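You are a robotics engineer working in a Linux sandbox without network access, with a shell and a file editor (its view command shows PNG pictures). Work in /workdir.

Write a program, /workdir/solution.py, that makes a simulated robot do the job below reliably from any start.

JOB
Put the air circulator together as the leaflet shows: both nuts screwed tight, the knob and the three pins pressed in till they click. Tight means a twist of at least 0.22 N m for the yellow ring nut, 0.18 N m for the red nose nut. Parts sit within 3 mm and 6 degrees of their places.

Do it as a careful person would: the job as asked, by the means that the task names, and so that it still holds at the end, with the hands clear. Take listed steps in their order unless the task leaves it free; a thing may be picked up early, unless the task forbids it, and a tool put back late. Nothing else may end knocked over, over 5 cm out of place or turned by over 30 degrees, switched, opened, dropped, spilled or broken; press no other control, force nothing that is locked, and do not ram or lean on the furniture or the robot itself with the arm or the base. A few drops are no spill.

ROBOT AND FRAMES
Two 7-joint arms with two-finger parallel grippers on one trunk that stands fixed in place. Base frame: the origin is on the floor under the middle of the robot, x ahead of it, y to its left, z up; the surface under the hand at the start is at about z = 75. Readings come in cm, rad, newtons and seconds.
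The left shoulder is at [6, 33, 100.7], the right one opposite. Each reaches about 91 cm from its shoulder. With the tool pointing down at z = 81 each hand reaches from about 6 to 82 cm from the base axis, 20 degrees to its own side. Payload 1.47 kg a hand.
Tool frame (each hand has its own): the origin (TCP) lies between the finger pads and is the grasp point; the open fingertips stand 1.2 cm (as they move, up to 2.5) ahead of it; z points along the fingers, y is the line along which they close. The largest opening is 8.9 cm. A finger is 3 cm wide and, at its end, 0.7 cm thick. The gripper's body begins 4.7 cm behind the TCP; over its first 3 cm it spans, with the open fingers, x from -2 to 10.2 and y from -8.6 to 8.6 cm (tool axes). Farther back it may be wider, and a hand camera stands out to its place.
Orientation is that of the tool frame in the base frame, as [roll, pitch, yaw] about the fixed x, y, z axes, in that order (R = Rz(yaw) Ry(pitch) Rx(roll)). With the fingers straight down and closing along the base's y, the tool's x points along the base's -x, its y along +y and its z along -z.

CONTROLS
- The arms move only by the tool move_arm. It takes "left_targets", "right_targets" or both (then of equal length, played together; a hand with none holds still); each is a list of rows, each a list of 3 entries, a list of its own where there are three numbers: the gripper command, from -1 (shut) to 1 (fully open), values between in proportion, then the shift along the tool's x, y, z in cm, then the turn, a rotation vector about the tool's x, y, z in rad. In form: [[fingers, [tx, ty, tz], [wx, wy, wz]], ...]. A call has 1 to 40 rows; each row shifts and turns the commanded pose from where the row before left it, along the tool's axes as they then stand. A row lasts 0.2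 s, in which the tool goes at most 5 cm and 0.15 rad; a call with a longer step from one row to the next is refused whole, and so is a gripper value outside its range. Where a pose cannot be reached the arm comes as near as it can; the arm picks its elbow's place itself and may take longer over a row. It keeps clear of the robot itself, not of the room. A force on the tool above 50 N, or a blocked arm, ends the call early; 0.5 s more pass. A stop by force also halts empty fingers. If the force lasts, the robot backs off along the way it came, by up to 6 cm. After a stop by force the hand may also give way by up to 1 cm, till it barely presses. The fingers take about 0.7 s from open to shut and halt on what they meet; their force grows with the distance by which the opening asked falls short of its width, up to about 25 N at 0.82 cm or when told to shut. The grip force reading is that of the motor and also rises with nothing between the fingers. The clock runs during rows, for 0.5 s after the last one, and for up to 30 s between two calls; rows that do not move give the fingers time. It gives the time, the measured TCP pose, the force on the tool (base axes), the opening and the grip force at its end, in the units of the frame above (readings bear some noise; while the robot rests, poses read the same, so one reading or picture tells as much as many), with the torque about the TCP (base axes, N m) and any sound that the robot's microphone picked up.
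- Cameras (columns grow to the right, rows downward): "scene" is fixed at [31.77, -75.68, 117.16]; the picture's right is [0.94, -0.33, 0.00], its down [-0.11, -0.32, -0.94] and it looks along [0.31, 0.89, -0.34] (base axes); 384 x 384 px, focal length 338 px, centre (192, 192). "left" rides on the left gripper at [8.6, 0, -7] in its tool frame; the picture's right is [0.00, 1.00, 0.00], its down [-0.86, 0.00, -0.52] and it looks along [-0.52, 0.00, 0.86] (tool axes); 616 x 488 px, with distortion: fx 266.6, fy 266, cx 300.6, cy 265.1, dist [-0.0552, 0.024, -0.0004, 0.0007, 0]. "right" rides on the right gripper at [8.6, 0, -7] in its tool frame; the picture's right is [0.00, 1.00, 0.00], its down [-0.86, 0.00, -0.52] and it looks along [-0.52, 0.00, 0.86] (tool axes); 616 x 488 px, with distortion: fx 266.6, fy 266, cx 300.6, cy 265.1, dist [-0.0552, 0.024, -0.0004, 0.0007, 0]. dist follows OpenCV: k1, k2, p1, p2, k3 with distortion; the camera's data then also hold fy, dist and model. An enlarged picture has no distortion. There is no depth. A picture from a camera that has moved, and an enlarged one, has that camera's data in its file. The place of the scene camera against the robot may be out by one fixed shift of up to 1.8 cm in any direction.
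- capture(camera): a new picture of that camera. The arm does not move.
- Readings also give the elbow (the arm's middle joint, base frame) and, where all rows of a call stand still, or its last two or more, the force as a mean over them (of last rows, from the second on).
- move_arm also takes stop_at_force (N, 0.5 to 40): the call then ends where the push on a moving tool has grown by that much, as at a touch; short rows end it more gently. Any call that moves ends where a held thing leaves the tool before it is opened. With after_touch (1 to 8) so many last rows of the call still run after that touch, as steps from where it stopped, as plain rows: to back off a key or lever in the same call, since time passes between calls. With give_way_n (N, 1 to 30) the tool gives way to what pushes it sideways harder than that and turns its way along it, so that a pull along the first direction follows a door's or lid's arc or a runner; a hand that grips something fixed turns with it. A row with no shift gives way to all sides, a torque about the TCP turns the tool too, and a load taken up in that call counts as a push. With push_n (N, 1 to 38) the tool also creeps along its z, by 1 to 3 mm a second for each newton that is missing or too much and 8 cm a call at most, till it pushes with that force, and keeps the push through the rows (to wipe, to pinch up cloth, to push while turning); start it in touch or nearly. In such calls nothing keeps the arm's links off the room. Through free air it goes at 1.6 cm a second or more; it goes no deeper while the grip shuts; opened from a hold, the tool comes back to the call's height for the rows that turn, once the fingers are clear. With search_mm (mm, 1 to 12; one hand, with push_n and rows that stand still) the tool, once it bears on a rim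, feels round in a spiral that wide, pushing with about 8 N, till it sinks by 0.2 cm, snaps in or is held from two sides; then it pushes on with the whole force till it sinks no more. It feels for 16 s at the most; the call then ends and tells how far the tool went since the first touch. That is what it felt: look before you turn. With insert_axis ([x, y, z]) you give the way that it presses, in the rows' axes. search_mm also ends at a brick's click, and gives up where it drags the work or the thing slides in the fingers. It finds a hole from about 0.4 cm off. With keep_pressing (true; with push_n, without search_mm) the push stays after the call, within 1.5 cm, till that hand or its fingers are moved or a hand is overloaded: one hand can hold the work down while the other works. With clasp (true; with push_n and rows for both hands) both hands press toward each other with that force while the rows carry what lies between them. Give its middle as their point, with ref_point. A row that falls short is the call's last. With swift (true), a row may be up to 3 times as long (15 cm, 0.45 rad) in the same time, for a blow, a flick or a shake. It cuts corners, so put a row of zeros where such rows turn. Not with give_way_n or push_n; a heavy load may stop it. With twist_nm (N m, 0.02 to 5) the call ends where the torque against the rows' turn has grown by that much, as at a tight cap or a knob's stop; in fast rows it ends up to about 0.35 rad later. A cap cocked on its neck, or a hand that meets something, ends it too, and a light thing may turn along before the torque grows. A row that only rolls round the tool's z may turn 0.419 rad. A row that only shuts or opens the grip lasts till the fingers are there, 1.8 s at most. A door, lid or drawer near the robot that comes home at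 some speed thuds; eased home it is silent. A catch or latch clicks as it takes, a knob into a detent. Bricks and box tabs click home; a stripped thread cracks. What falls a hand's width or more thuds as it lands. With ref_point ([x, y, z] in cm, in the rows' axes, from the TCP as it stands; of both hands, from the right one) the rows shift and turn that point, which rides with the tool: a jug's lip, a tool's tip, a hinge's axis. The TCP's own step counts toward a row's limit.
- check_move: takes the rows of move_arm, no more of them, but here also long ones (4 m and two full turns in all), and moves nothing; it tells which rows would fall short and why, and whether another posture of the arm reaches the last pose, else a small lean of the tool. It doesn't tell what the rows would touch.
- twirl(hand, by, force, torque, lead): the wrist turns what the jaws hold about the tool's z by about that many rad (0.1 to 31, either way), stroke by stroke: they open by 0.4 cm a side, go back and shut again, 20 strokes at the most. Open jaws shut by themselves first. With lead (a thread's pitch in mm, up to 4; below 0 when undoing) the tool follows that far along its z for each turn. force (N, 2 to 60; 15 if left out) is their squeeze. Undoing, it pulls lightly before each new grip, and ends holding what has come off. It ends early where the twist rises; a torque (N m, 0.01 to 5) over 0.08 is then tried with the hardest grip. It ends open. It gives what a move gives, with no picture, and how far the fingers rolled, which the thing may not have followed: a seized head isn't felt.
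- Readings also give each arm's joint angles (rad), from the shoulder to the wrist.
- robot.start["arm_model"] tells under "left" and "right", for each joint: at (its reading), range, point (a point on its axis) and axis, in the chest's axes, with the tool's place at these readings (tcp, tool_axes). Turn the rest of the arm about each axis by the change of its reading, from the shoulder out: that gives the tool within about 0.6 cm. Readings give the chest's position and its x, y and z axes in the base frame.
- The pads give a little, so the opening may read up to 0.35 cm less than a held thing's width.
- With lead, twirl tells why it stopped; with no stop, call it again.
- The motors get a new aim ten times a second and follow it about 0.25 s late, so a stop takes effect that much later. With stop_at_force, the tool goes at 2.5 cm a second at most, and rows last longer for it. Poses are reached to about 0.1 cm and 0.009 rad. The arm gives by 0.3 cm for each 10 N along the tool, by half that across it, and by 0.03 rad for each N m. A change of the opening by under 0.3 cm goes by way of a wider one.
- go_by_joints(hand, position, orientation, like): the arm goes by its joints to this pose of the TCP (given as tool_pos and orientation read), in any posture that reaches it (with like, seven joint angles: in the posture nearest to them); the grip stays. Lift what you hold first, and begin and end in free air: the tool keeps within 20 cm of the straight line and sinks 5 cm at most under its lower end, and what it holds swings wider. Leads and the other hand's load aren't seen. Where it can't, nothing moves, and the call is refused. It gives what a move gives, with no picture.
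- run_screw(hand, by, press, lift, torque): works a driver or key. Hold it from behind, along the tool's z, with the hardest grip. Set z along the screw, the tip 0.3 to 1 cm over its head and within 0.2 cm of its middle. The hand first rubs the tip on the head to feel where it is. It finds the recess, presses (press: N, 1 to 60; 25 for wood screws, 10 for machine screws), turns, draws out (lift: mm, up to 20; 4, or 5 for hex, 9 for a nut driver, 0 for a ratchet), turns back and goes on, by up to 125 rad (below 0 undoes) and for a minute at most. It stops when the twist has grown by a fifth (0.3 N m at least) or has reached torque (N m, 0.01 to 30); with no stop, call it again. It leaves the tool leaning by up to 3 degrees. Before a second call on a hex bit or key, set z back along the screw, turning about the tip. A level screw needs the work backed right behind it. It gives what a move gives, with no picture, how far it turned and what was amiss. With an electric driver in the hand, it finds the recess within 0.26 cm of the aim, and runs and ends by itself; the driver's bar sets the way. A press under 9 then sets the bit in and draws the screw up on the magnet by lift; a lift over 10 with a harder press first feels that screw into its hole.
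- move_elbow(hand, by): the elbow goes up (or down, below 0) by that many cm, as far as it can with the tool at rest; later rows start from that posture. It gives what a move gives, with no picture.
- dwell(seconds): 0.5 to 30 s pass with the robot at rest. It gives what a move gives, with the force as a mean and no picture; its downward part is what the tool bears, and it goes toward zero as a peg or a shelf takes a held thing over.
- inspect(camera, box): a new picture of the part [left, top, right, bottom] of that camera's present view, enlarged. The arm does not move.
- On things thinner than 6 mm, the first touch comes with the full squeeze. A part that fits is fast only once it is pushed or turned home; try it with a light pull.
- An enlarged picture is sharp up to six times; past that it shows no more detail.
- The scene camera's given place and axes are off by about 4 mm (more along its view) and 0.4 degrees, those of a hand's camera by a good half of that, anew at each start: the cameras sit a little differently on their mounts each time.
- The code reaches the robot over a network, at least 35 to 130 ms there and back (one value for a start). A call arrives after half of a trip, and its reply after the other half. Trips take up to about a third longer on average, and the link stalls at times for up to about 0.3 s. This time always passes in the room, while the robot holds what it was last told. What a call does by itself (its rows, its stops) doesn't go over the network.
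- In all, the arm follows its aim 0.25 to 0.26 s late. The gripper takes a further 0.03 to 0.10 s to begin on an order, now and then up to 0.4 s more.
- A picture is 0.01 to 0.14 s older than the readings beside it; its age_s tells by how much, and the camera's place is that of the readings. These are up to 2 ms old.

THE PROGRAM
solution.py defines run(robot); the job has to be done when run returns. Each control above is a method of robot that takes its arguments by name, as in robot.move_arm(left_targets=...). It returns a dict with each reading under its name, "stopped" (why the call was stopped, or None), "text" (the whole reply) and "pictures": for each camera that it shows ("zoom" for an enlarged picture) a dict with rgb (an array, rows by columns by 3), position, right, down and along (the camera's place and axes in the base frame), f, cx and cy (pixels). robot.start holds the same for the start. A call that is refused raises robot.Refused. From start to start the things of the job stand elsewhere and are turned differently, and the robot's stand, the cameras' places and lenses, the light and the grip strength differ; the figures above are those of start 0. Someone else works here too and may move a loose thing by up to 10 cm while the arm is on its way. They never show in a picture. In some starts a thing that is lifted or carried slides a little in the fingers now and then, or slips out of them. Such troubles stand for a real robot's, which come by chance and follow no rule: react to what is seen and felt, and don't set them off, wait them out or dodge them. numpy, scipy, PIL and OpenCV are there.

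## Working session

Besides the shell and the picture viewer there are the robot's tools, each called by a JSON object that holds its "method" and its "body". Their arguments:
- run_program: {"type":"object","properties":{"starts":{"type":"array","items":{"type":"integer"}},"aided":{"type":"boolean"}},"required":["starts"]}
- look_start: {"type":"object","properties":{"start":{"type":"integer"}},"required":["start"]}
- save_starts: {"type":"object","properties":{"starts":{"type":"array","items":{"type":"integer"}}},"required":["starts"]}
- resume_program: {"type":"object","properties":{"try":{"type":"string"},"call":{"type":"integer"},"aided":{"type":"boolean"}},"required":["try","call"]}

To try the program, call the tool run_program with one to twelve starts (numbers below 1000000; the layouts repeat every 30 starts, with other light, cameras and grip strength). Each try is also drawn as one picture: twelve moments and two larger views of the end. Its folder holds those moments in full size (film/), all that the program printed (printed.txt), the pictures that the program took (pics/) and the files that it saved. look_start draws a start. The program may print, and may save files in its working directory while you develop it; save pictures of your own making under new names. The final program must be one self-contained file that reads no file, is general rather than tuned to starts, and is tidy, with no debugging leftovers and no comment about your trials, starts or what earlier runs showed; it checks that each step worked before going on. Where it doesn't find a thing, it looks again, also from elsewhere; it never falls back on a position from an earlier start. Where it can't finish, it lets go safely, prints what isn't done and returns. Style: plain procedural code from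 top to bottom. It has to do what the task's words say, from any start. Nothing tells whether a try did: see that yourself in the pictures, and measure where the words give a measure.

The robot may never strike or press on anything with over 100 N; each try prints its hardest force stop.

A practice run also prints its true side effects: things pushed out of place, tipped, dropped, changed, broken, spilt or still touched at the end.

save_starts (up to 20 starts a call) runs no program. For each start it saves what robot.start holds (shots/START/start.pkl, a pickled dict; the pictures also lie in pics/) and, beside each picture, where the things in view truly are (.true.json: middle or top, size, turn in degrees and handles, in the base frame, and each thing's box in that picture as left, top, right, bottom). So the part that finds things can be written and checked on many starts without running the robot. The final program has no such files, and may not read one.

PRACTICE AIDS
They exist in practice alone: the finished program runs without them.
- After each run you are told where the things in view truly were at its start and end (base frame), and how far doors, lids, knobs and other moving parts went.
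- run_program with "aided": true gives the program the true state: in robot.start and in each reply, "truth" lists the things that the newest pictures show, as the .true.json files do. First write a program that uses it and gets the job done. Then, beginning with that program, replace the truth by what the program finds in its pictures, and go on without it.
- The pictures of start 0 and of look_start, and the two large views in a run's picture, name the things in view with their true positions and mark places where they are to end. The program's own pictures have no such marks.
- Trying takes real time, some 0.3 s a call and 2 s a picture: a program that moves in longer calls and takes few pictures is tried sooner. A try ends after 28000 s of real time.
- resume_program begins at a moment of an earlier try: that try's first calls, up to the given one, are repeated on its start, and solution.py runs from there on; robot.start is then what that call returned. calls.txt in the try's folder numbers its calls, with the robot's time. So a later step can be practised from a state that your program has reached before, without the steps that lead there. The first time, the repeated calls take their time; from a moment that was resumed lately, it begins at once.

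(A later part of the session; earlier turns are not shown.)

```bash
cd /workdir && sed -n 420,830p dev/main.py
```

```text
# ---------------------------------------------------------------- pictures

def tones(rgb):
    logs = np.log(rgb.astype(np.float32) + 8)
    return np.stack([logs[..., 0] - logs[..., 1], logs[..., 2] - logs[..., 1], 0.4 * logs.mean(-1)], -1)


def sample(image, pixels):
    pixels = pixels.astype(np.float32)
    return cv2.remap(image, pixels[..., 0], pixels[..., 1], cv2.INTER_LINEAR, borderMode=cv2.BORDER_REPLICATE)


def project(view, points):
    rays = (points - view['eye']) @ view['axes'].T @ view['lens'].T
    return rays[..., :2] / np.maximum(rays[..., 2:], 0.1)


def cover(mask, view, points):
    cv2.fillConvexPoly(mask, cv2.convexHull(np.round(project(view, points)).astype(np.int32)), 1)


def make_view(hand, picture):
    """A picture without distortion, with its camera and a mask of what the hand hides."""
    lens = np.array([[picture['f'], 0, picture['cx'] - 0.5],
                     [0, picture.get('fy', picture['f']), picture['cy'] - 0.5], [0, 0, 1]])
    rgb = cv2.undistort(picture['rgb'], lens, np.array(picture['dist'])) if 'dist' in picture else picture['rgb']
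    pose = tool(hand)
    view = dict(hand=hand, tool=pose, rgb=rgb, tones=tones(rgb), lens=lens, hidden=np.zeros(rgb.shape[:2], np.uint8),
                eye=picture['position'] + pose[1] @ world['mount error'][hand],
                axes=Rotation.from_matrix([picture['right'], picture['down'], picture['along']]).as_matrix())
    width = reading(hand, 'grip_width')
    half, end = width / 2, fingertip(width)
    far = 1.5 if world['fingers'][hand] == -1 else -1.6
    finger = np.array([(x, y, z) for x, y in ((1.6, half), (far, half), (1.6, half + 1.4), (-1.6, half + 1.4))
                       for z in (end + 0.1, end - 4)] + [knuckle(width) + [1, 0.5, 0.5]])
    body = [(x, y, -4.7) for x in (-2, 3.6) for y in (-7, 7)]
    for points in (finger, finger * [1, -1, 1], body):
        cover(view['hidden'], view, carry(pose, points))
    return view


def wide_view(hand):
    return make_view(hand, call('capture', camera=hand)['pictures'][hand])


def close_view(hand, point, radius):
    """An enlarged picture of the ball of this radius around the point."""
    camera = world['cameras'][hand]
    local = carry(inverse(tool(hand)), point)
    half = radius * camera['lens'][0, 0] / ((local - camera['eye']) @ camera['axes'][2]) * np.array([1.26, 1])
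    size = np.array(camera['size'])
    half = np.clip(half, size / 12, size / 2)
    middle = np.clip(project(camera, local), half, size - half)
    box = np.round(np.r_[middle - half, middle + half]).astype(int).tolist()
    return make_view(hand, call('inspect', camera=hand, box=box)['pictures']['zoom'])


def look_from_two_sides(point, distance, *balls):
    """For each ball (middle, radius), enlarged pictures from two directions that meet at the point."""
    hand = nearest_hand(point)
    camera = world['cameras'][hand]
    sight = unit(camera['axes'][2] - 0.15 * camera['axes'][1])
    azimuth, lean = np.mgrid[-1.5:1.6:0.25, 0:1.1:0.15].reshape(2, -1)
    R = leaning(bearing(hand, point) + azimuth, lean)
    p = point - R @ (camera['eye'] + distance * sight)
    ray = [(*camera['eye'] + (distance - short) * sight, 0) for short in (10, 14)]
    sights = R @ sight
    cost = awkwardness(hand, (p, R), np.vstack([gripper(8.9) + [0, 0, 0, 1], ray]))
    cost += 4 * np.maximum(np.arccos(-sights[:, 2]) - 0.4, 0)
    pairs = np.add.outer(cost, cost) + 6 * abs(np.arccos(np.clip(sights @ sights.T, -1, 1)) - 0.65)
    pairs += 0.3 * world['chance'].random(pairs.shape)
    views = [[] for _ in balls]
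    if np.isfinite(pairs.min()):
        make_way(hand)
        set_fingers(hand, 8.9)
        for k in np.unravel_index(pairs.argmin(), pairs.shape):
            if travel(hand, (p[k], R[k])):
                for found, ball in zip(views, balls):
                    found.append(close_view(hand, *ball))
    return views


# ---------------------------------------------------------------- fitting a model to the edges in pictures

def silhouette(points, view, count):
    pixels = project(view, points)
    hull = cv2.convexHull(pixels.astype(np.float32), returnPoints=False)[:, 0]
    hull = np.r_[hull, hull[0]]
    way = np.r_[0, np.cumsum(norm(np.diff(pixels[hull], axis=0), axis=1))]
    before, at, after = (np.stack([np.interp((np.arange(count) / count + ahead) % 1 * way[-1], way, points[hull, k])
                                   for k in range(3)], 1) for ahead in (-0.01, 0, 0.01))
    return np.c_[at, unit(after - before)]


def outline(model, pose, view):
    """The model's edges that this view should show."""
    edges = [np.zeros((0, 6))]
    if (view['eye'] - pose[0]) @ pose[1][:, 2] > model['middle'] + 1:
        edges += [np.c_[carry(pose, lines[:, :3]), lines[:, 3:] @ pose[1].T] for lines in model['lines']]
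    behind = np.zeros_like(view['hidden'])
    for points, count in model.get('solids', []):
        rim = silhouette(carry(pose, points), view, count)
        edges.append(rim[sample(behind, project(view, rim[None, :, :3]))[0] == 0])
        cover(behind, view, rim[:, :3])
    edges = np.vstack(edges)
    pixels = project(view, edges[:, :3])
    inside = (pixels > 3).all(1) & (pixels < np.array(behind.shape[::-1]) - 4).all(1)
    return edges[inside][view['hidden'][tuple(pixels[inside].astype(int).T[::-1])] == 0]


def scan_edges(view, edges, pivot, reach):
    """Scans across each edge. Gives how a change of pose moves the edge, and the strength and place of what is met."""
    if len(edges) == 0:
        return np.zeros((0, 6)), np.zeros((0, len(SCAN))), np.zeros((0, len(SCAN)))
    points = edges[:, :3]
    pixels = project(view, points)
    tangent = unit(project(view, points + 0.01 * edges[:, 3:]) - pixels)
    normal = tangent[:, ::-1] * [1, -1]
    length = max(5, reach * view['lens'][0, 0] / np.median((points - view['eye']) @ view['axes'][2]))
    moves = list(np.eye(3)) + [np.cross(axis, points - pivot) for axis in np.eye(3)]
    slopes = np.stack([((project(view, points + move / 1000) - pixels) * normal).sum(1) for move in moves], 1)
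    blur = max(0.7, length / 25)
    image = cv2.GaussianBlur(view['tones'], (0, 0), blur)
    at = pixels[:, None] + length * SCAN[:, None] * normal[:, None]
    a, b, c, d = (sample(image, at + max(1.2, blur) * (i * normal + j * tangent)[:, None])
                  for j in (-1.5, 1.5) for i in (-1, 1))
    across, along = norm(b + d - a - c, axis=2) / 2, norm(c + d - a - b, axis=2) / 3
    before, after = np.roll(across, 1, 1), np.roll(across, -1, 1)
    peak = (across > before) & (across >= after) & (abs(SCAN) < 1)
    sharp = np.maximum(across - 1.5 * along, 0)
    place = SCAN + 0.025 * (after - before) / np.maximum(2 * across - before - after, 1e-6) * peak
    return slopes * 1000 / length, peak * sharp ** 2 / (sharp ** 2 + 0.035 ** 2), place


def best_step(slopes, strength, gone):
    """Searches at random for the change of pose that lays the most edges on lines in the pictures."""
    chance = np.random.default_rng(0)
    ridges = (strength[:, None] * np.exp(-(np.subtract.outer(SCAN, SCAN) / 0.11) ** 2)).max(2)
    step, width = np.zeros(6), np.minimum(1, 0.35 / (np.sqrt((slopes ** 2).mean(0)) + 1e-6))
    for _ in range(4):
        tries = step + width * chance.normal(size=(1200, 6))
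        hits = ridges[np.arange(len(slopes)), np.clip(np.round(20 * (tries @ slopes.T + 1)).astype(int), 0, 40)]
        best = tries[np.argsort(0.5 * ((gone + tries) ** 2).sum(1) - 60 * hits.mean(1))[:15]]
        step, width = best[:4].mean(0), 0.7 * best.std(0) + 0.2 * width
    return step


def fit(name, pose, views, spread, reach):
    """Refines a pose, coarse to fine, and gives it with the share of edges that were found.

    spread tells how far the pose may be off along and about its own axes, reach how far an edge may be off.
    """
    model = MODELS[name]
    p, R = pose
    basis, gone = np.kron(np.eye(2), R) * spread, np.zeros(6)
    for reach in [r for r in reach / 1.8 ** np.arange(8) if r > 0.1] + [0.1, 0.1]:
        pivot = p + model['middle'] * R[:, 2]
        scans = [scan_edges(view, outline(model, (p, R), view), pivot, reach) for view in views]
        if sum(len(scan[0]) for scan in scans) < 12:
            return pose, 0.
        slopes, strength, place = (np.vstack(column) for column in zip(*scans))
        slopes = slopes @ basis
        step = best_step(slopes, strength, gone) if reach > 0.1 else np.zeros(6)
        for soft in (0.2, 0.15, 0.15):
            votes = strength * np.exp(-((place - (slopes @ step)[:, None]) / soft) ** 2 / 2)
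            weighted = slopes.T * votes.max(1) * 40 / len(slopes) / soft ** 2
            step = np.linalg.solve(weighted @ slopes + np.eye(6),
                                   weighted @ place[np.arange(len(slopes)), votes.argmax(1)] - gone)
        gone += step
        R = turn(basis[3:] @ step) @ R
        p = pivot + basis[:3] @ step - model['middle'] * R[:, 2]
    return (p, R), float((strength * np.exp(-(place / 0.35) ** 2)).max(1).mean())


def best_fit(name, middle, rotations, views, spread, reach):
    starts = [(middle - MODELS[name]['middle'] * R[:, 2], R) for R in rotations]
    return max((fit(name, start, views, spread, reach) for start in starts), key=lambda result: result[1])


def calibrate(hand, views):
    """Finds where the camera really sits from the open fingers, which are the same in all the views."""
    first = views[0]
    p, R = first['tool']
    camera = dict(eye=R.T @ (first['eye'] - p), axes=first['axes'] @ R, lens=first['lens'],
                  size=first['hidden'].shape[::-1])
    fingers = dict(camera, tones=tones(np.percentile([view['rgb'] for view in views], 75, axis=0)),
                   hidden=np.zeros_like(first['hidden']))
    (shift, _), score = fit('fingers', (ZERO, FLIP), [fingers], [0.3, 0.3, 0.4, 0, 0, 0], 0.9)
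    error = -shift if score > 0.5 else ZERO
    for view in views:
        view['eye'] = view['eye'] + view['tool'][1] @ error
    world['mount error'][hand] = error
    world['cameras'][hand] = dict(camera, eye=camera['eye'] + error)
    seen = np.vstack([view['tones'][:290:4, ::4].reshape(-1, 3) for view in views])
    greenish = seen[(seen[:, 0] < -0.14) & (seen[:, 1] < 0.05) & (seen[:, 2] > 1.55)]
    world['green'][hand] = np.median(greenish if len(greenish) else seen, 0)


# ---------------------------------------------------------------- charting the table by colour

def paint(view):
    """The index of the colour of each pixel."""
    if 'paint' not in view:
        seen = cv2.GaussianBlur(view['tones'], (0, 0), 0.7) - world['green'][view['hand']]
        misses = [np.min([((seen - np.float32(shade)) ** 2).sum(-1) for shade in shades], 0)
                  for shades in COLOURS.values()]
        view['paint'] = np.where(view['hidden'], 255, np.argmin(misses, 0)).astype(np.uint8)
    return view['paint']


def chart(views, height):
    """For each colour, the share of the views that show it at each cell of a level plane over the board."""
    counts = np.zeros((len(COLOURS),) + GRID.shape[:2], np.float32)
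    for view in views:
        pixels = project(view, np.insert(GRID, 2, world['level'] + height, axis=2)).astype(np.float32)
        colours = cv2.remap(paint(view), pixels[..., 0], pixels[..., 1], cv2.INTER_NEAREST, borderValue=255)
        counts += colours == np.arange(len(COLOURS))[:, None, None]
    return dict(zip(COLOURS, counts / np.maximum(counts.sum(0), 1)))


def disc(outer, inner=-1):
    cells = int(outer / CELL) + 1
    r = CELL * np.hypot(*np.mgrid[-cells:cells + 1, -cells:cells + 1])
    return ((r <= outer) & (r > inner)).astype(np.uint8)


def around(layer, outer, inner=-1):
    return cv2.filter2D(layer, -1, disc(outer, inner) / disc(outer, inner).sum())


def opened(mask, radius):
    return cv2.morphologyEx(mask.astype(np.uint8), cv2.MORPH_OPEN, disc(radius))


def closed(mask, radius):
    return cv2.morphologyEx(mask.astype(np.uint8), cv2.MORPH_CLOSE, disc(radius))


def distance_from(mask):
    return CELL * cv2.distanceTransform((mask == 0).astype(np.uint8), cv2.DIST_L2, cv2.DIST_MASK_PRECISE)


def largest_rectangle(mask):
    """The rectangle around the largest patch of the mask."""
    count, labels, sizes, _ = cv2.connectedComponentsWithStats(mask)
    filled = np.zeros_like(mask)
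    if count > 1:
        patch = cv2.findNonZero((labels == 1 + sizes[1:, 4].argmax()).astype(np.uint8))
        cv2.fillConvexPoly(filled, np.round(cv2.boxPoints(cv2.minAreaRect(patch))).astype(np.int32), 1)
    return filled


def peaks(score, apart, count):
    """Up to that many points on the board where the score is highest, with their scores."""
    score, found = score.copy(), []
    while len(found) < count and score.max() > 0.15:
        near = norm(GRID - GRID[np.unravel_index(score.argmax(), score.shape)], axis=2) < apart
        weights = np.maximum(score - 0.8 * score.max(), 0) * near
        found.append((np.r_[np.tensordot(weights, GRID, 2) / weights.sum(), world['level']], score.max()))
        score[near] = 0
    return found


def chart_room(views):
    """Finds the board, the pin rack on it and the tall things beside it; tells whether there is a board."""
    colours = chart(views, 0)
    mat = largest_rectangle(opened(colours['green'] > 0.3, 0.8))
    if not mat.any():
        return False
    off_mat = distance_from(mat)
    table = GRID[..., 0] > GRID[mat > 0][:, 0].min() - 1.5
    tall = distance_from(closed(opened((colours['pale'] > 0.6) & (off_mat > 2) & table, 1.6), 8))
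    colours = chart(views, 1.2)
    wooden = (colours['rack'] + colours['wood'] + colours['floor'] > 0.55) & (distance_from(1 - mat) > 0.5)
    rack = opened(closed(opened(wooden, 0.3), 0.6), 1)
    world['mat'] = mat
    world['zone'] = (off_mat < 16) & table & (tall > 2.5)
    world['areas'] = [(0 * off_mat, -BOARD_THICKNESS), (np.maximum(off_mat - 1.3, 0), 0),
                      (distance_from(rack), 1.2), (np.maximum(tall - 0.7, 0), 22)]
    return True


def chart_base(views):
    """A rough pose of the base from its black foot and the tongue that carries the knob, or None."""
    black = chart(views, 0.7)['black']
    for point, _ in peaks((around(black, 9.5, 4) - around(black, 12, 10.5)) * world['zone'], 15, 1):
        yaws = np.radians(np.arange(-180, 180, 3))
        tongue = around(chart(views, 1.8)['black'], 2.6)[cell(point + yawed(yaws) @ STEM)]
        return point, yawed(yaws[np.argmax(tongue + 0.15 * np.cos(yaws))])
    return None


def chart_parts(views):
    """Notes where the parts that are still to be fitted seem to lie, and gives all such places, likeliest first."""
    for view in views:
        for x, y, _, outer, top in fan_tubes(world['base']):
            cover(view['hidden'], view, lathe((outer + 0.3, top - 1.5), (outer + 0.3, top + 0.3)) + [x, y, 0])
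        view.pop('paint', None)
    low, mid, high = (chart(views, height) for height in (0.7, 1.6, 4.8))
    scores = {
        'impeller': 1.5 * around(mid['blue'], 7),
        'rear guard': (around(high['pale'], 9.1, 8.4) + around(low['pale'], 3, 1.5)) / 2 - around(high['pale'], 12, 10),
        'front guard': (around(low['black'], 9.1, 8.2) - around(low['black'], 11, 9.6)
                        + around(high['pale'] + high['black'] / 2, 2) - around(high['pale'], 4.5, 3)) / 2,
        'ring nut': around(low['yellow'], 2.3, 1.4) - around(low['yellow'], 4.5, 3.2),
        'nose nut': around(mid['red'], 1.3) - around(mid['red'], 3.5, 2.6),
        'knob': np.maximum(*[around(at['pale'] + at['black'] / 2, 1.3) - 2.5 * around(at['pale'] + at['black'], 3.3, 2.4)
                             for at in (low, mid)]),
        'pin': around(mid['orange'], 0.75) - around(mid['orange'] + mid['red'] + mid['yellow'], 2.2, 1.6),
    }
    free = world['zone'] & (norm(GRID - world['base'][0][:2], axis=2) > 7)
    world['loose'], places = [], {}
    for name, score in scores.items():
        wanted = [step[0] for step in world['to do']].count(name)
        if wanted:
            doubt = sum(norm(GRID - p[:2], axis=2) < PARTS[other]['size'] + 1 for other, p in world['loose'])
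            places[name] = peaks(score * free / (1 + 2 * doubt), 2 * PARTS[name]['size'] + 0.3, wanted + 2)
            world['loose'] += [(name, point) for point, _ in places[name][:wanted]]
    return places


def survey(stations):
    """Wide pictures of each hand from its resting place and from these stations."""
    park(*SIDES)
    views = []
    for hand in SIDES:
        for place in stations:
            glide(hand, [station(hand, *place)])
            views.append(wide_view(hand))
        if stations:
            glide(hand, [station(hand, *REST)])
        views.append(wide_view(hand))
    return views


# ---------------------------------------------------------------- finding the fan and the parts

def fitted(name):
    return next((compose(world['base'], pose) for other, pose in world['fitted'] if other == name), None)


def view_fan(bare):
    """Pictures of the whole fan and of its shaft."""
    base = world['base']
    if bare:
        return look_from_two_sides(carry(base, (-4, 0, 9)), 25, (carry(base, (-3, 0, 5)), 14))[0], []
    middle = carry(base, 13 * UP)
    if fitted('nose nut'):
        return look_from_two_sides(middle, 23, (middle, 12.5))[0], []
    return look_from_two_sides(middle, 23, (middle, 12.5), (middle + UP, 2.5))


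def track_fan(views, shaft):
    """Measures where the fan now stands, by its base or its uppermost guard; tells whether it was found."""
    base = world['base']
    guard = next((name for name in GUARDS[::-1] if fitted(name)), None)
    if not guard:
        base, score = best_fit('base', carry(base, 4 * UP), base[1] @ yawed([-0.08, 0, 0.08]), views,
                               [0.6, 0.6, 0.05 if world['fitted'] else 0.3, 0, 0, 0.06], 1.4)
        if score > 0.4:
            world['base'], world['level'] = base, base[0][2]
        return score > 0.4
    pose, score = fit(guard, fitted(guard), views, [0.5, 0.5, 0.05, 0.003, 0.003, 0.05], 1.2)
    if score < 0.35:
        return False
    p, R = compose(pose, compose(inverse(fitted(guard)), base))
    base = np.r_[p[:2], world['level']], yawed(heading(R))
    if shaft:
        (p, _), score = fit('shaft', base, shaft, [0.15, 0.15, 0.03, 0, 0, 0], 0.4)
        base = (np.r_[p[:2], world['level']], base[1]) if score > 0.35 else base
    world['base'] = base
    world['fitted'] = [(name, compose(inverse(base), pose) if name == guard else old) for name, old in world['fitted']]
    return True


def look_at_fan():
    """Finds the fan where it was, or else anew; gives pictures of it, or None."""
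    for attempt in range(3):
        if attempt == 2:
            world['base'] = chart_base(survey(SECOND_SURVEY)) or world['base']
        views, shaft = view_fan(not fitted('rear guard'))
        if track_fan(views, shaft):
            return views
    return None


def levelled(pose):
    """Stands a pose squarely on the board or the table where it is that close to it."""
    p, R = pose
    for level in (world['level'], world['level'] - BOARD_THICKNESS):
        if abs(p[2] - level) < 0.3 and tilt(R) < 0.1:
            return np.r_[p[:2], level], yawed(heading(R))
    return pose


def measure_part(name, point):
    """The pose of the part that lies about here, upright or not, and how well it fits the pictures."""
    size, middle = PARTS[name]['size'], point + MODELS[name]['middle'] * UP
    views, = look_from_two_sides(middle, 19 + 0.9 * size, (middle, max(size, 1.5) + 2))
    if name in GUARDS:
        return best_fit(name, middle, yawed(np.radians(np.arange(-60, 60, 10))), views,
                        [0.6, 0.6, 0.4, 0.04, 0.04, 0.07], 1.4)
    spread = [0.6, 0.6, 0.6, 0.15, 0.15, 0]
    pose, score = best_fit(name, middle, [UPRIGHT], views, spread, 1.4)
    if score < 0.55 or tilt(pose[1]) > 0.1:
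        leans = [0.4] if name == 'impeller' else [0.4, np.pi / 2]
        rotations = [yawed(a) @ turn([0, lean, 0]) for lean in leans for a in SPINS[::4 if lean < 1 else 2]]
        other, other_score = best_fit(name, middle - 0.7 * UP, rotations, views, spread, 1.4)
        if other_score > score:
```

```bash
cd /workdir && sed -n 830,1200p dev/main.py
```

```text
        if other_score > score:
            return other, other_score
    return pose, score


def find_part(name, near, attempt):
    """The pose of a loose part of this kind, or None. Of several, one on the side of the given point comes first."""
    for stations in ([], SURVEY + SECOND_SURVEY):
        places = chart_parts(survey(stations))[name]
        likely = [point for point, score in places[:len(world['to do'])] if score > 0.55 * places[0][1]]
        likely = sorted(likely, key=lambda point: span(nearest_hand(near), point)) if name == 'pin' else likely[:1]
        likely = likely[attempt // 3:] + likely[:attempt // 3]
        for point in likely + [point for point, _ in places[len(likely):]][:1]:
            pose, score = measure_part(name, point)
            if score > 0.45:
                world['loose'] = [(other, p) for other, p in world['loose']
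                                  if other != name or name == 'pin' and norm((p - point)[:2]) > 1.5]
                return levelled(pose)
    return None


def seat_of(name, ear):
    """The pose in which the part is let go; a nut is then screwed further down."""
    height = PARTS[name]['seat']
    rear, front = fitted('rear guard'), fitted('front guard')
    if name == 'pin':
        lower = carry(rear, EARS[ear])
        upper = min(carry(front, EARS), key=lambda hole: norm(hole - lower))
        between = upper if fitted('pin') else (upper + lower) / 2
        return np.r_[between[:2], upper[2] + height], UPRIGHT
    if name == 'front guard':
        return rear[0] + height * UP, yawed(heading(rear[1]))
    return carry(world['base'], height * UP + STEM * (name == 'knob')), world['base'][1]


def free_spot(name):
    """A clear place on the board, if possible within easy reach of both hands."""
    points = np.insert(GRID, 2, 0, axis=2)
    room = np.min([distance for distance, top in obstacles(points) if top > world['level'] + 0.1], 0)
    room = np.minimum(room, distance_from(1 - world['mat']) + 0.3 * PARTS[name]['size'] + 2) - PARTS[name]['size']
    far = np.maximum(span('left', points), span('right', points))
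    score = np.minimum(room, 8) - 5 * np.maximum(3 - room, 0) - 0.25 * np.maximum(far - 60, 0)
    return np.r_[GRID[np.unravel_index(score.argmax(), score.shape)], world['level']], UPRIGHT


# ---------------------------------------------------------------- choosing a grip

def grip_at(corner, lean, width):
    """The tool pose that has the lowest corner of the fingertips at this point."""
    R = leaning(0, lean)
    return np.array(corner, float) - R @ [np.copysign(1.5, -lean - 1e-9), 0, fingertip(width)], R


def grips_for(name):
    """Tool poses in the frame of the part, by spin and by kind of grip, with a cost for each."""
    part = PARTS[name]
    grips, costs = [], []
    for lean in np.radians([0, 15, 22, 30, 38, 46, 55, -15, -25, -35, -45]):
        sin, cos = abs(np.sin(lean)), np.cos(lean)
        for floor in part['floors']:
            for inset in (0.35, 0.6, 1, 1.5, 1.8, 2.4):
                low = max(floor + inset * sin / cos, part['band'][0])
                high = min(part['band'][1], floor + (3 - inset * cos) / (sin + 1e-9))
                rise = (low + high) / 2 - floor
                across, deep = inset * cos + rise * sin, rise * cos - inset * sin
                if high - low > 0.6:
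                    for rim in {-part.get('rim', 0), part.get('rim', 0)}:
                        grips.append(grip_at((np.copysign(inset, -lean - 1e-9), rim, floor), lean, part['width']))
                        costs.append(0.7 / (high - low) + 0.3 / min(across, 3 - across, deep)
                                     + 0.15 * abs(across - 1.5) + 1.2 * abs(lean) + 0.4 * (lean < 0))
    grips = compose((ZERO, yawed(SPINS)[:, None]), [np.array(column) for column in zip(*grips)])
    costs = np.tile(costs, (len(SPINS), 1))
    if 'rim' in part:
        costs += 0.5 * np.cos(3 * np.arctan2(grips[0][..., 1], grips[0][..., 0]))
        costs[np.cos(3 * np.arctan2(grips[0][..., 1], grips[0][..., 0])) > -0.4] = np.inf
    return grips, costs


def plan_move(name, pose, seat, every, daring):
    """The hand, the grip and the turned seat that best take the part from its pose to the seat, or None.

    The seat may be turned by any multiple of every steps of SPINS. With daring, the choice is partly by chance.
    """
    part = PARTS[name]
    grips, costs = grips_for(name)
    turns = np.arange(0, len(SPINS), every)
    best, plan = np.inf, None
    for hand in SIDES:
        take = awkwardness(hand, compose(pose, grips), gripper(part['width'] + 1.8), 4)
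        put = awkwardness(hand, compose(seat, grips), gripper(part['width'] + 0.9), part['hover'])
        put = np.array([np.roll(put, -k, 0) for k in turns])
        total = costs + take + put.min(0) + daring * world['chance'].random(costs.shape)
        k = np.unravel_index(total.argmin(), total.shape)
        if total[k] < best:
            turned = seat[0], seat[1] @ yawed(SPINS[turns[put.argmin(0)[k]]])
            best, plan = total[k], (hand, (grips[0][k], grips[1][k]), turned)
    return plan


# ---------------------------------------------------------------- handling a part

def load_of(name, held):
    size = PARTS[name]['size']
    return [(*carry(held, size * UP), size)]


def measure_in_hand(hand, name, held):
    """The pose of the part in the tool frame, in case it slid, or None if it isn't seen there."""
    pose = compose(tool(hand), held)
    size = PARTS[name]['size']
    view = close_view(hand, carry(pose, MODELS[name]['middle'] * UP), 3 if name == 'impeller' else size + 1.4)
    side = pose[1].T @ tool(hand)[1][:, 1]
    square = yawed(np.arctan2(-side[0], side[1]) * (name not in GUARDS))
    spread = [0.25, 0.25, 0.25, 0.06, 0.06, 0.03] if name in GUARDS else [0.2, 0.03, 0.2, 0.015, 0.1, 0]
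    for wide in (1, 3):
        found, score = fit(name, (pose[0], pose[1] @ square), [view], wide * np.array(spread), 0.6 * wide)
        if score > 0.4:
            return compose(inverse(tool(hand)), (found[0], found[1] @ square.T))
    return None


def pick_up(hand, name, pose, grip):
    """Takes the part and lifts it a little; gives its pose in the tool frame, or None with the hand empty and clear."""
    part = PARTS[name]
    p, R = compose(pose, grip)
    away = 3.5 * unit(UP - R[2, 1] * R[:, 1])
    make_way(hand)
    set_fingers(hand, part['width'] + 1.8)
    if not travel(hand, (p + away, R)):
        return None
    view = close_view(hand, carry(pose, MODELS[name]['middle'] * UP), 3 if name == 'impeller' else part['size'] + 1.4)
    seen, score = fit(name, pose, [view], [0.15, 0.15, 0.02, 0.003, 0.003, 0.005 * (name in GUARDS)], 0.5)
    if score < 0.35:
        return None
    pose = np.r_[seen[0][:2], pose[0][2]], pose[1]
    goal = compose(pose, grip)
    if settle(hand, (goal[0] + away, R), within=0.15) and settle(hand, goal, within=0.1):
        work_fingers(hand, 0)
        if holds(hand, part['width']):
            held = inverse(grip)[0] + [1, 0, 1] * (carry(inverse(tool(hand)), pose[0]) - inverse(grip)[0]), grip[1].T
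            if feel(hand, 1.5 * UP, 9) and holds(hand, part['width']):
                return held
    let_go(hand, part['width'] + 1.8, away)
    return None


def let_go(hand, width, away):
    work_fingers(hand, width)
    feel(hand, away, 12)


def press(hand, force, search):
    down = (-tool(hand)[1].T @ UP).tolist()
    options = dict(search_mm=search) if search else {}
    return play(hand, [(ZERO, ZERO)] * 5, push_n=force, insert_axis=down, **options)['text']


def bring_over(hand, name, held, seat, hover):
    """Carries the part to that height over the seat and measures it there; gives its pose in the hand, or None."""
    if not travel(hand, compose(raised(seat, hover), inverse(held)), load_of(name, held)):
        return None
    return measure_in_hand(hand, name, held) if holds(hand, PARTS[name]['width']) else None


def insert(hand, name, held, seat):
    """Fits the held part to its seat by touch. Tells whether it went home; if not, it is lifted clear again."""
    part = PARTS[name]
    for attempt in range(3):
        held = bring_over(hand, name, held, seat, part['hover'])
        if not held:
            return False
        aim = seat[0] + np.r_[world['chance'].normal(size=2) * 0.1 * (attempt > 0), 0], seat[1]
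        if settle(hand, compose(raised(aim, part['entry'] + 0.35), inverse(held)), held[0]):
            feel(hand, (seat[0][2] - 0.2 - carry(tool(hand), held[0])[2]) * UP, 3)
        left, heard = carry(tool(hand), held[0])[2] - seat[0][2], ''
        if part['push'] and left < part['entry'] + 0.3 and (left > 0.25 or 'snaps' in part):
            heard = press(hand, part['push'], 4)
            left = carry(tool(hand), held[0])[2] - seat[0][2]
        if holds(hand, part['width']) and (left < 0.3 or 'heard: snap' in heard and left < 0.6):
            return True
        feel(hand, (part['hover'] - left) * UP, 12)
    return False


def set_down(hand, name, held, spot):
    """Stands the held part on a clear spot of the board and leaves it there."""
    part = PARTS[name]
    cost = awkwardness(hand, compose((spot[0], yawed(SPINS)), inverse(held)), gripper(part['width'] + 0.9), 4)
    spot = spot[0], yawed(SPINS[cost.argmin()]) if np.isfinite(cost.min()) else compose(tool(hand), held)[1]
    if holds(hand, part['width']):
        held = bring_over(hand, name, held, spot, 3) or held
    if holds(hand, part['width']):
        settle(hand, compose(raised(spot, 0.6), inverse(held)), held[0], within=0.2)
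        feel(hand, (spot[0][2] - 1.5 - carry(tool(hand), held[0])[2]) * UP, 2)
    let_go(hand, part['width'] + 1.8, 4 * UP)


def move_aside(name, pose, daring):
    """Stands a part upright on a clear spot, where either hand can take it."""
    spot = free_spot(name)
    plan = plan_move(name, pose, spot, 1, daring)
    if plan:
        hand, grip, _ = plan
        held = pick_up(hand, name, pose, grip)
        if held:
            set_down(hand, name, held, spot)


def tighten(name, seat):
    """Screws down the nut that sits on its thread; tells whether it reached its twist."""
    part = PARTS[name]
    hand = nearest_hand(seat[0])
    goal = seat[0] + (part['floors'][0] + 0.1 + fingertip(part['width'])) * UP, leaning(bearing(hand, seat[0]), 0)
    make_way(hand)
    set_fingers(hand, part['width'] + 1.8)
    tight = False
    if travel(hand, raised(goal, 2.2)) and settle(hand, goal):
        for _ in range(6):
            reply = call('twirl', hand=hand, by=31, force=15, lead=1.25, torque=part['twist'])
            set_fingers(hand, float(reading(hand, 'grip_width')))
            p, R = tool(hand)
            tight = 'torque asked for' in (reply['stopped'] or '')
            if tight or 'nothing' in (reply['stopped'] or '') or goal[0][2] - p[2] > part['thread'] + 0.4:
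                break
            settle(hand, (np.r_[goal[0][:2], p[2]], leaning(heading(R), 0)), within=0.08)
    let_go(hand, part['width'] + 2.2, 2.5 * UP)
    return tight


def draw_fan_nearer():
    """Pulls the base by its tongue as far as a hand needs to stand upright over the shaft."""
    base = world['base']
    hand = nearest_hand(base[0])
    shifts = np.outer(np.arange(0, 4.3, 0.1), -base[1][:, 0])
    shift = shifts[np.argmin(abs(span(hand, base[0] + shifts) - UPRIGHT_REACH + 0.3))]
    if span(hand, base[0]) < UPRIGHT_REACH + 0.3:
        return True
    for name, point in list(world['loose']):
        if any(np.hypot(x - point[0], y - point[1]) < outer + PARTS[name]['size'] + 0.7 and PARTS[name]['size'] < 3
               for x, y, _, outer, _ in fan_tubes((base[0] + shift, base[1]))):
            pose, score = measure_part(name, point)
            if score > 0.45:
                world['loose'] = [thing for thing in world['loose'] if thing[1] is not point]
                move_aside(name, levelled(pose), 0)
                chart_parts(survey([]))
    leans = np.radians([0, 15, 25, 35])
    grips = [compose(base, compose((STEM, yawed(spin)), grip_at((-1.5 * np.cos(lean) ** 4, 0, 0.4), lean, 6.4)))
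             for spin in (0, np.pi) for lean in leans]
    p, R = (np.array(column) for column in zip(*grips))
    cost = awkwardness(hand, (p, R), gripper(8.9), 4) + np.tile(leans, 2)
    goal = grips[cost.argmin()]
    make_way(hand)
    set_fingers(hand, 8.9)
    if np.isfinite(cost.min()) and travel(hand, raised(goal, 3.5)):
        if settle(hand, goal, within=0.15):
            work_fingers(hand, 0)
            if holds(hand, 6.45):
                glide(hand, [(goal[0] + shift + 0.5 * unit(shift), goal[1])], step=0.4)
                moved = tool(hand)[0] - goal[0]
                world['base'] = base[0] + moved * [1, 1, 0], base[1]
        let_go(hand, 8.9, 4 * UP)
    return look_at_fan() is not None


# ---------------------------------------------------------------- the job

def inspect_seat(name, ear):
    """Looks at a part that was let go on the fan. Gives its pose, or None if it isn't there, and whether it sits."""
    views, shaft = view_fan(False) if name in GUARDS else (look_at_fan(), [])
    if not views:
        return None, False
    seat = raised(seat_of(name, ear), -PARTS[name].get('thread', 0))
    spread = [0.3, 0.3, 0.4, 0.04, 0.04, 0.04] if name in GUARDS else [0.1, 0.1, 0.4, 0.06, 0.06, 0]
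    pose, score = fit(name, seat, views, spread, 1.0)
    if score < 0.3:
        return None, False
    sits = (abs(pose[0][2] - seat[0][2]) < 0.27 and tilt(pose[1]) < (0.025 if name in GUARDS else 0.1)
            and (name not in GUARDS or abs(heading(seat[1].T @ pose[1])) < (0.06 if shaft else 0.025)))
    if sits:
        p = np.r_[seat[0][:2], pose[0][2]]
        world['fitted'].append((name, compose(inverse(world['base']), (p, yawed(heading(pose[1]))))))
        if name in GUARDS:
            track_fan(views, shaft)
    return pose, sits


def fit_part(name, ear):
    """One step of the leaflet; tells whether the part is seen to sit."""
    part = PARTS[name]
    astray = None
    for attempt in range(7):
        pose, astray = astray or find_part(name, seat_of(name, ear)[0], attempt), None
        if not pose:
            continue
        every = len(SPINS) // 3 if name in GUARDS else 1
        plan = plan_move(name, pose, seat_of(name, ear), every, 0.4 * max(attempt - 1, 0))
        if not plan:
            move_aside(name, pose, 0.4 * attempt)
            continue
        hand, grip, seat = plan
        held = pick_up(hand, name, pose, grip)
        if not held:
            continue
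        if not insert(hand, name, held, seat):
            set_down(hand, name, held, free_spot(name))
            look_at_fan()
            continue
        let_go(hand, part['width'] + 0.9, part['hover'] * UP)
        world['loose'].append((name, seat[0]))
        tight = 'twist' not in part or tighten(name, seat)
        astray, sits = inspect_seat(name, ear)
        world['loose'] = [thing for thing in world['loose'] if thing[1] is not seat[0]]
        if sits:
            return tight
    return False


def get_bearings():
    """Rests both arms, calibrates their cameras and finds the board and the base; tells whether that worked."""
    for hand in SIDES:
        take_rest_posture(hand)
    views = survey(SURVEY)
    for hand in SIDES:
        calibrate(hand, [view for view in views if view['hand'] == hand])
    for again in (False, True):
        views += survey(SECOND_SURVEY) if again else []
        base = chart_room(views) and chart_base(views)
        if base:
            world['base'] = base
            chart_parts(views)
            return look_at_fan() is not None
    return False


def run(robot):
    start = robot.start
    world.clear()
    world.update({
        'robot': robot, 'readings': start, 'chance': np.random.default_rng(0),
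        'shoulders': {hand: np.add(start['chest position'], start['arm_model'][hand]['point'][0]) for hand in SIDES},
        'fingers': dict.fromkeys(SIDES, 1.), 'mount error': dict.fromkeys(SIDES, ZERO), 'cameras': {}, 'green': {},
        'level': 75 + BOARD_THICKNESS, 'loose': [], 'fitted': [], 'to do': list(STEPS)})
    ready = get_bearings()
    while ready and world['to do'] and fit_part(*world['to do'][0]):
        name, _ = world['to do'].pop(0)
        if name == 'knob':
            ready = draw_fan_nearer()
    if 'base' in world:
        park(*SIDES)
    if world['to do']:
        print('Not fitted:', ', '.join(name for name, _ in world['to do']))
    else:
        print('The air circulator is assembled.')
```

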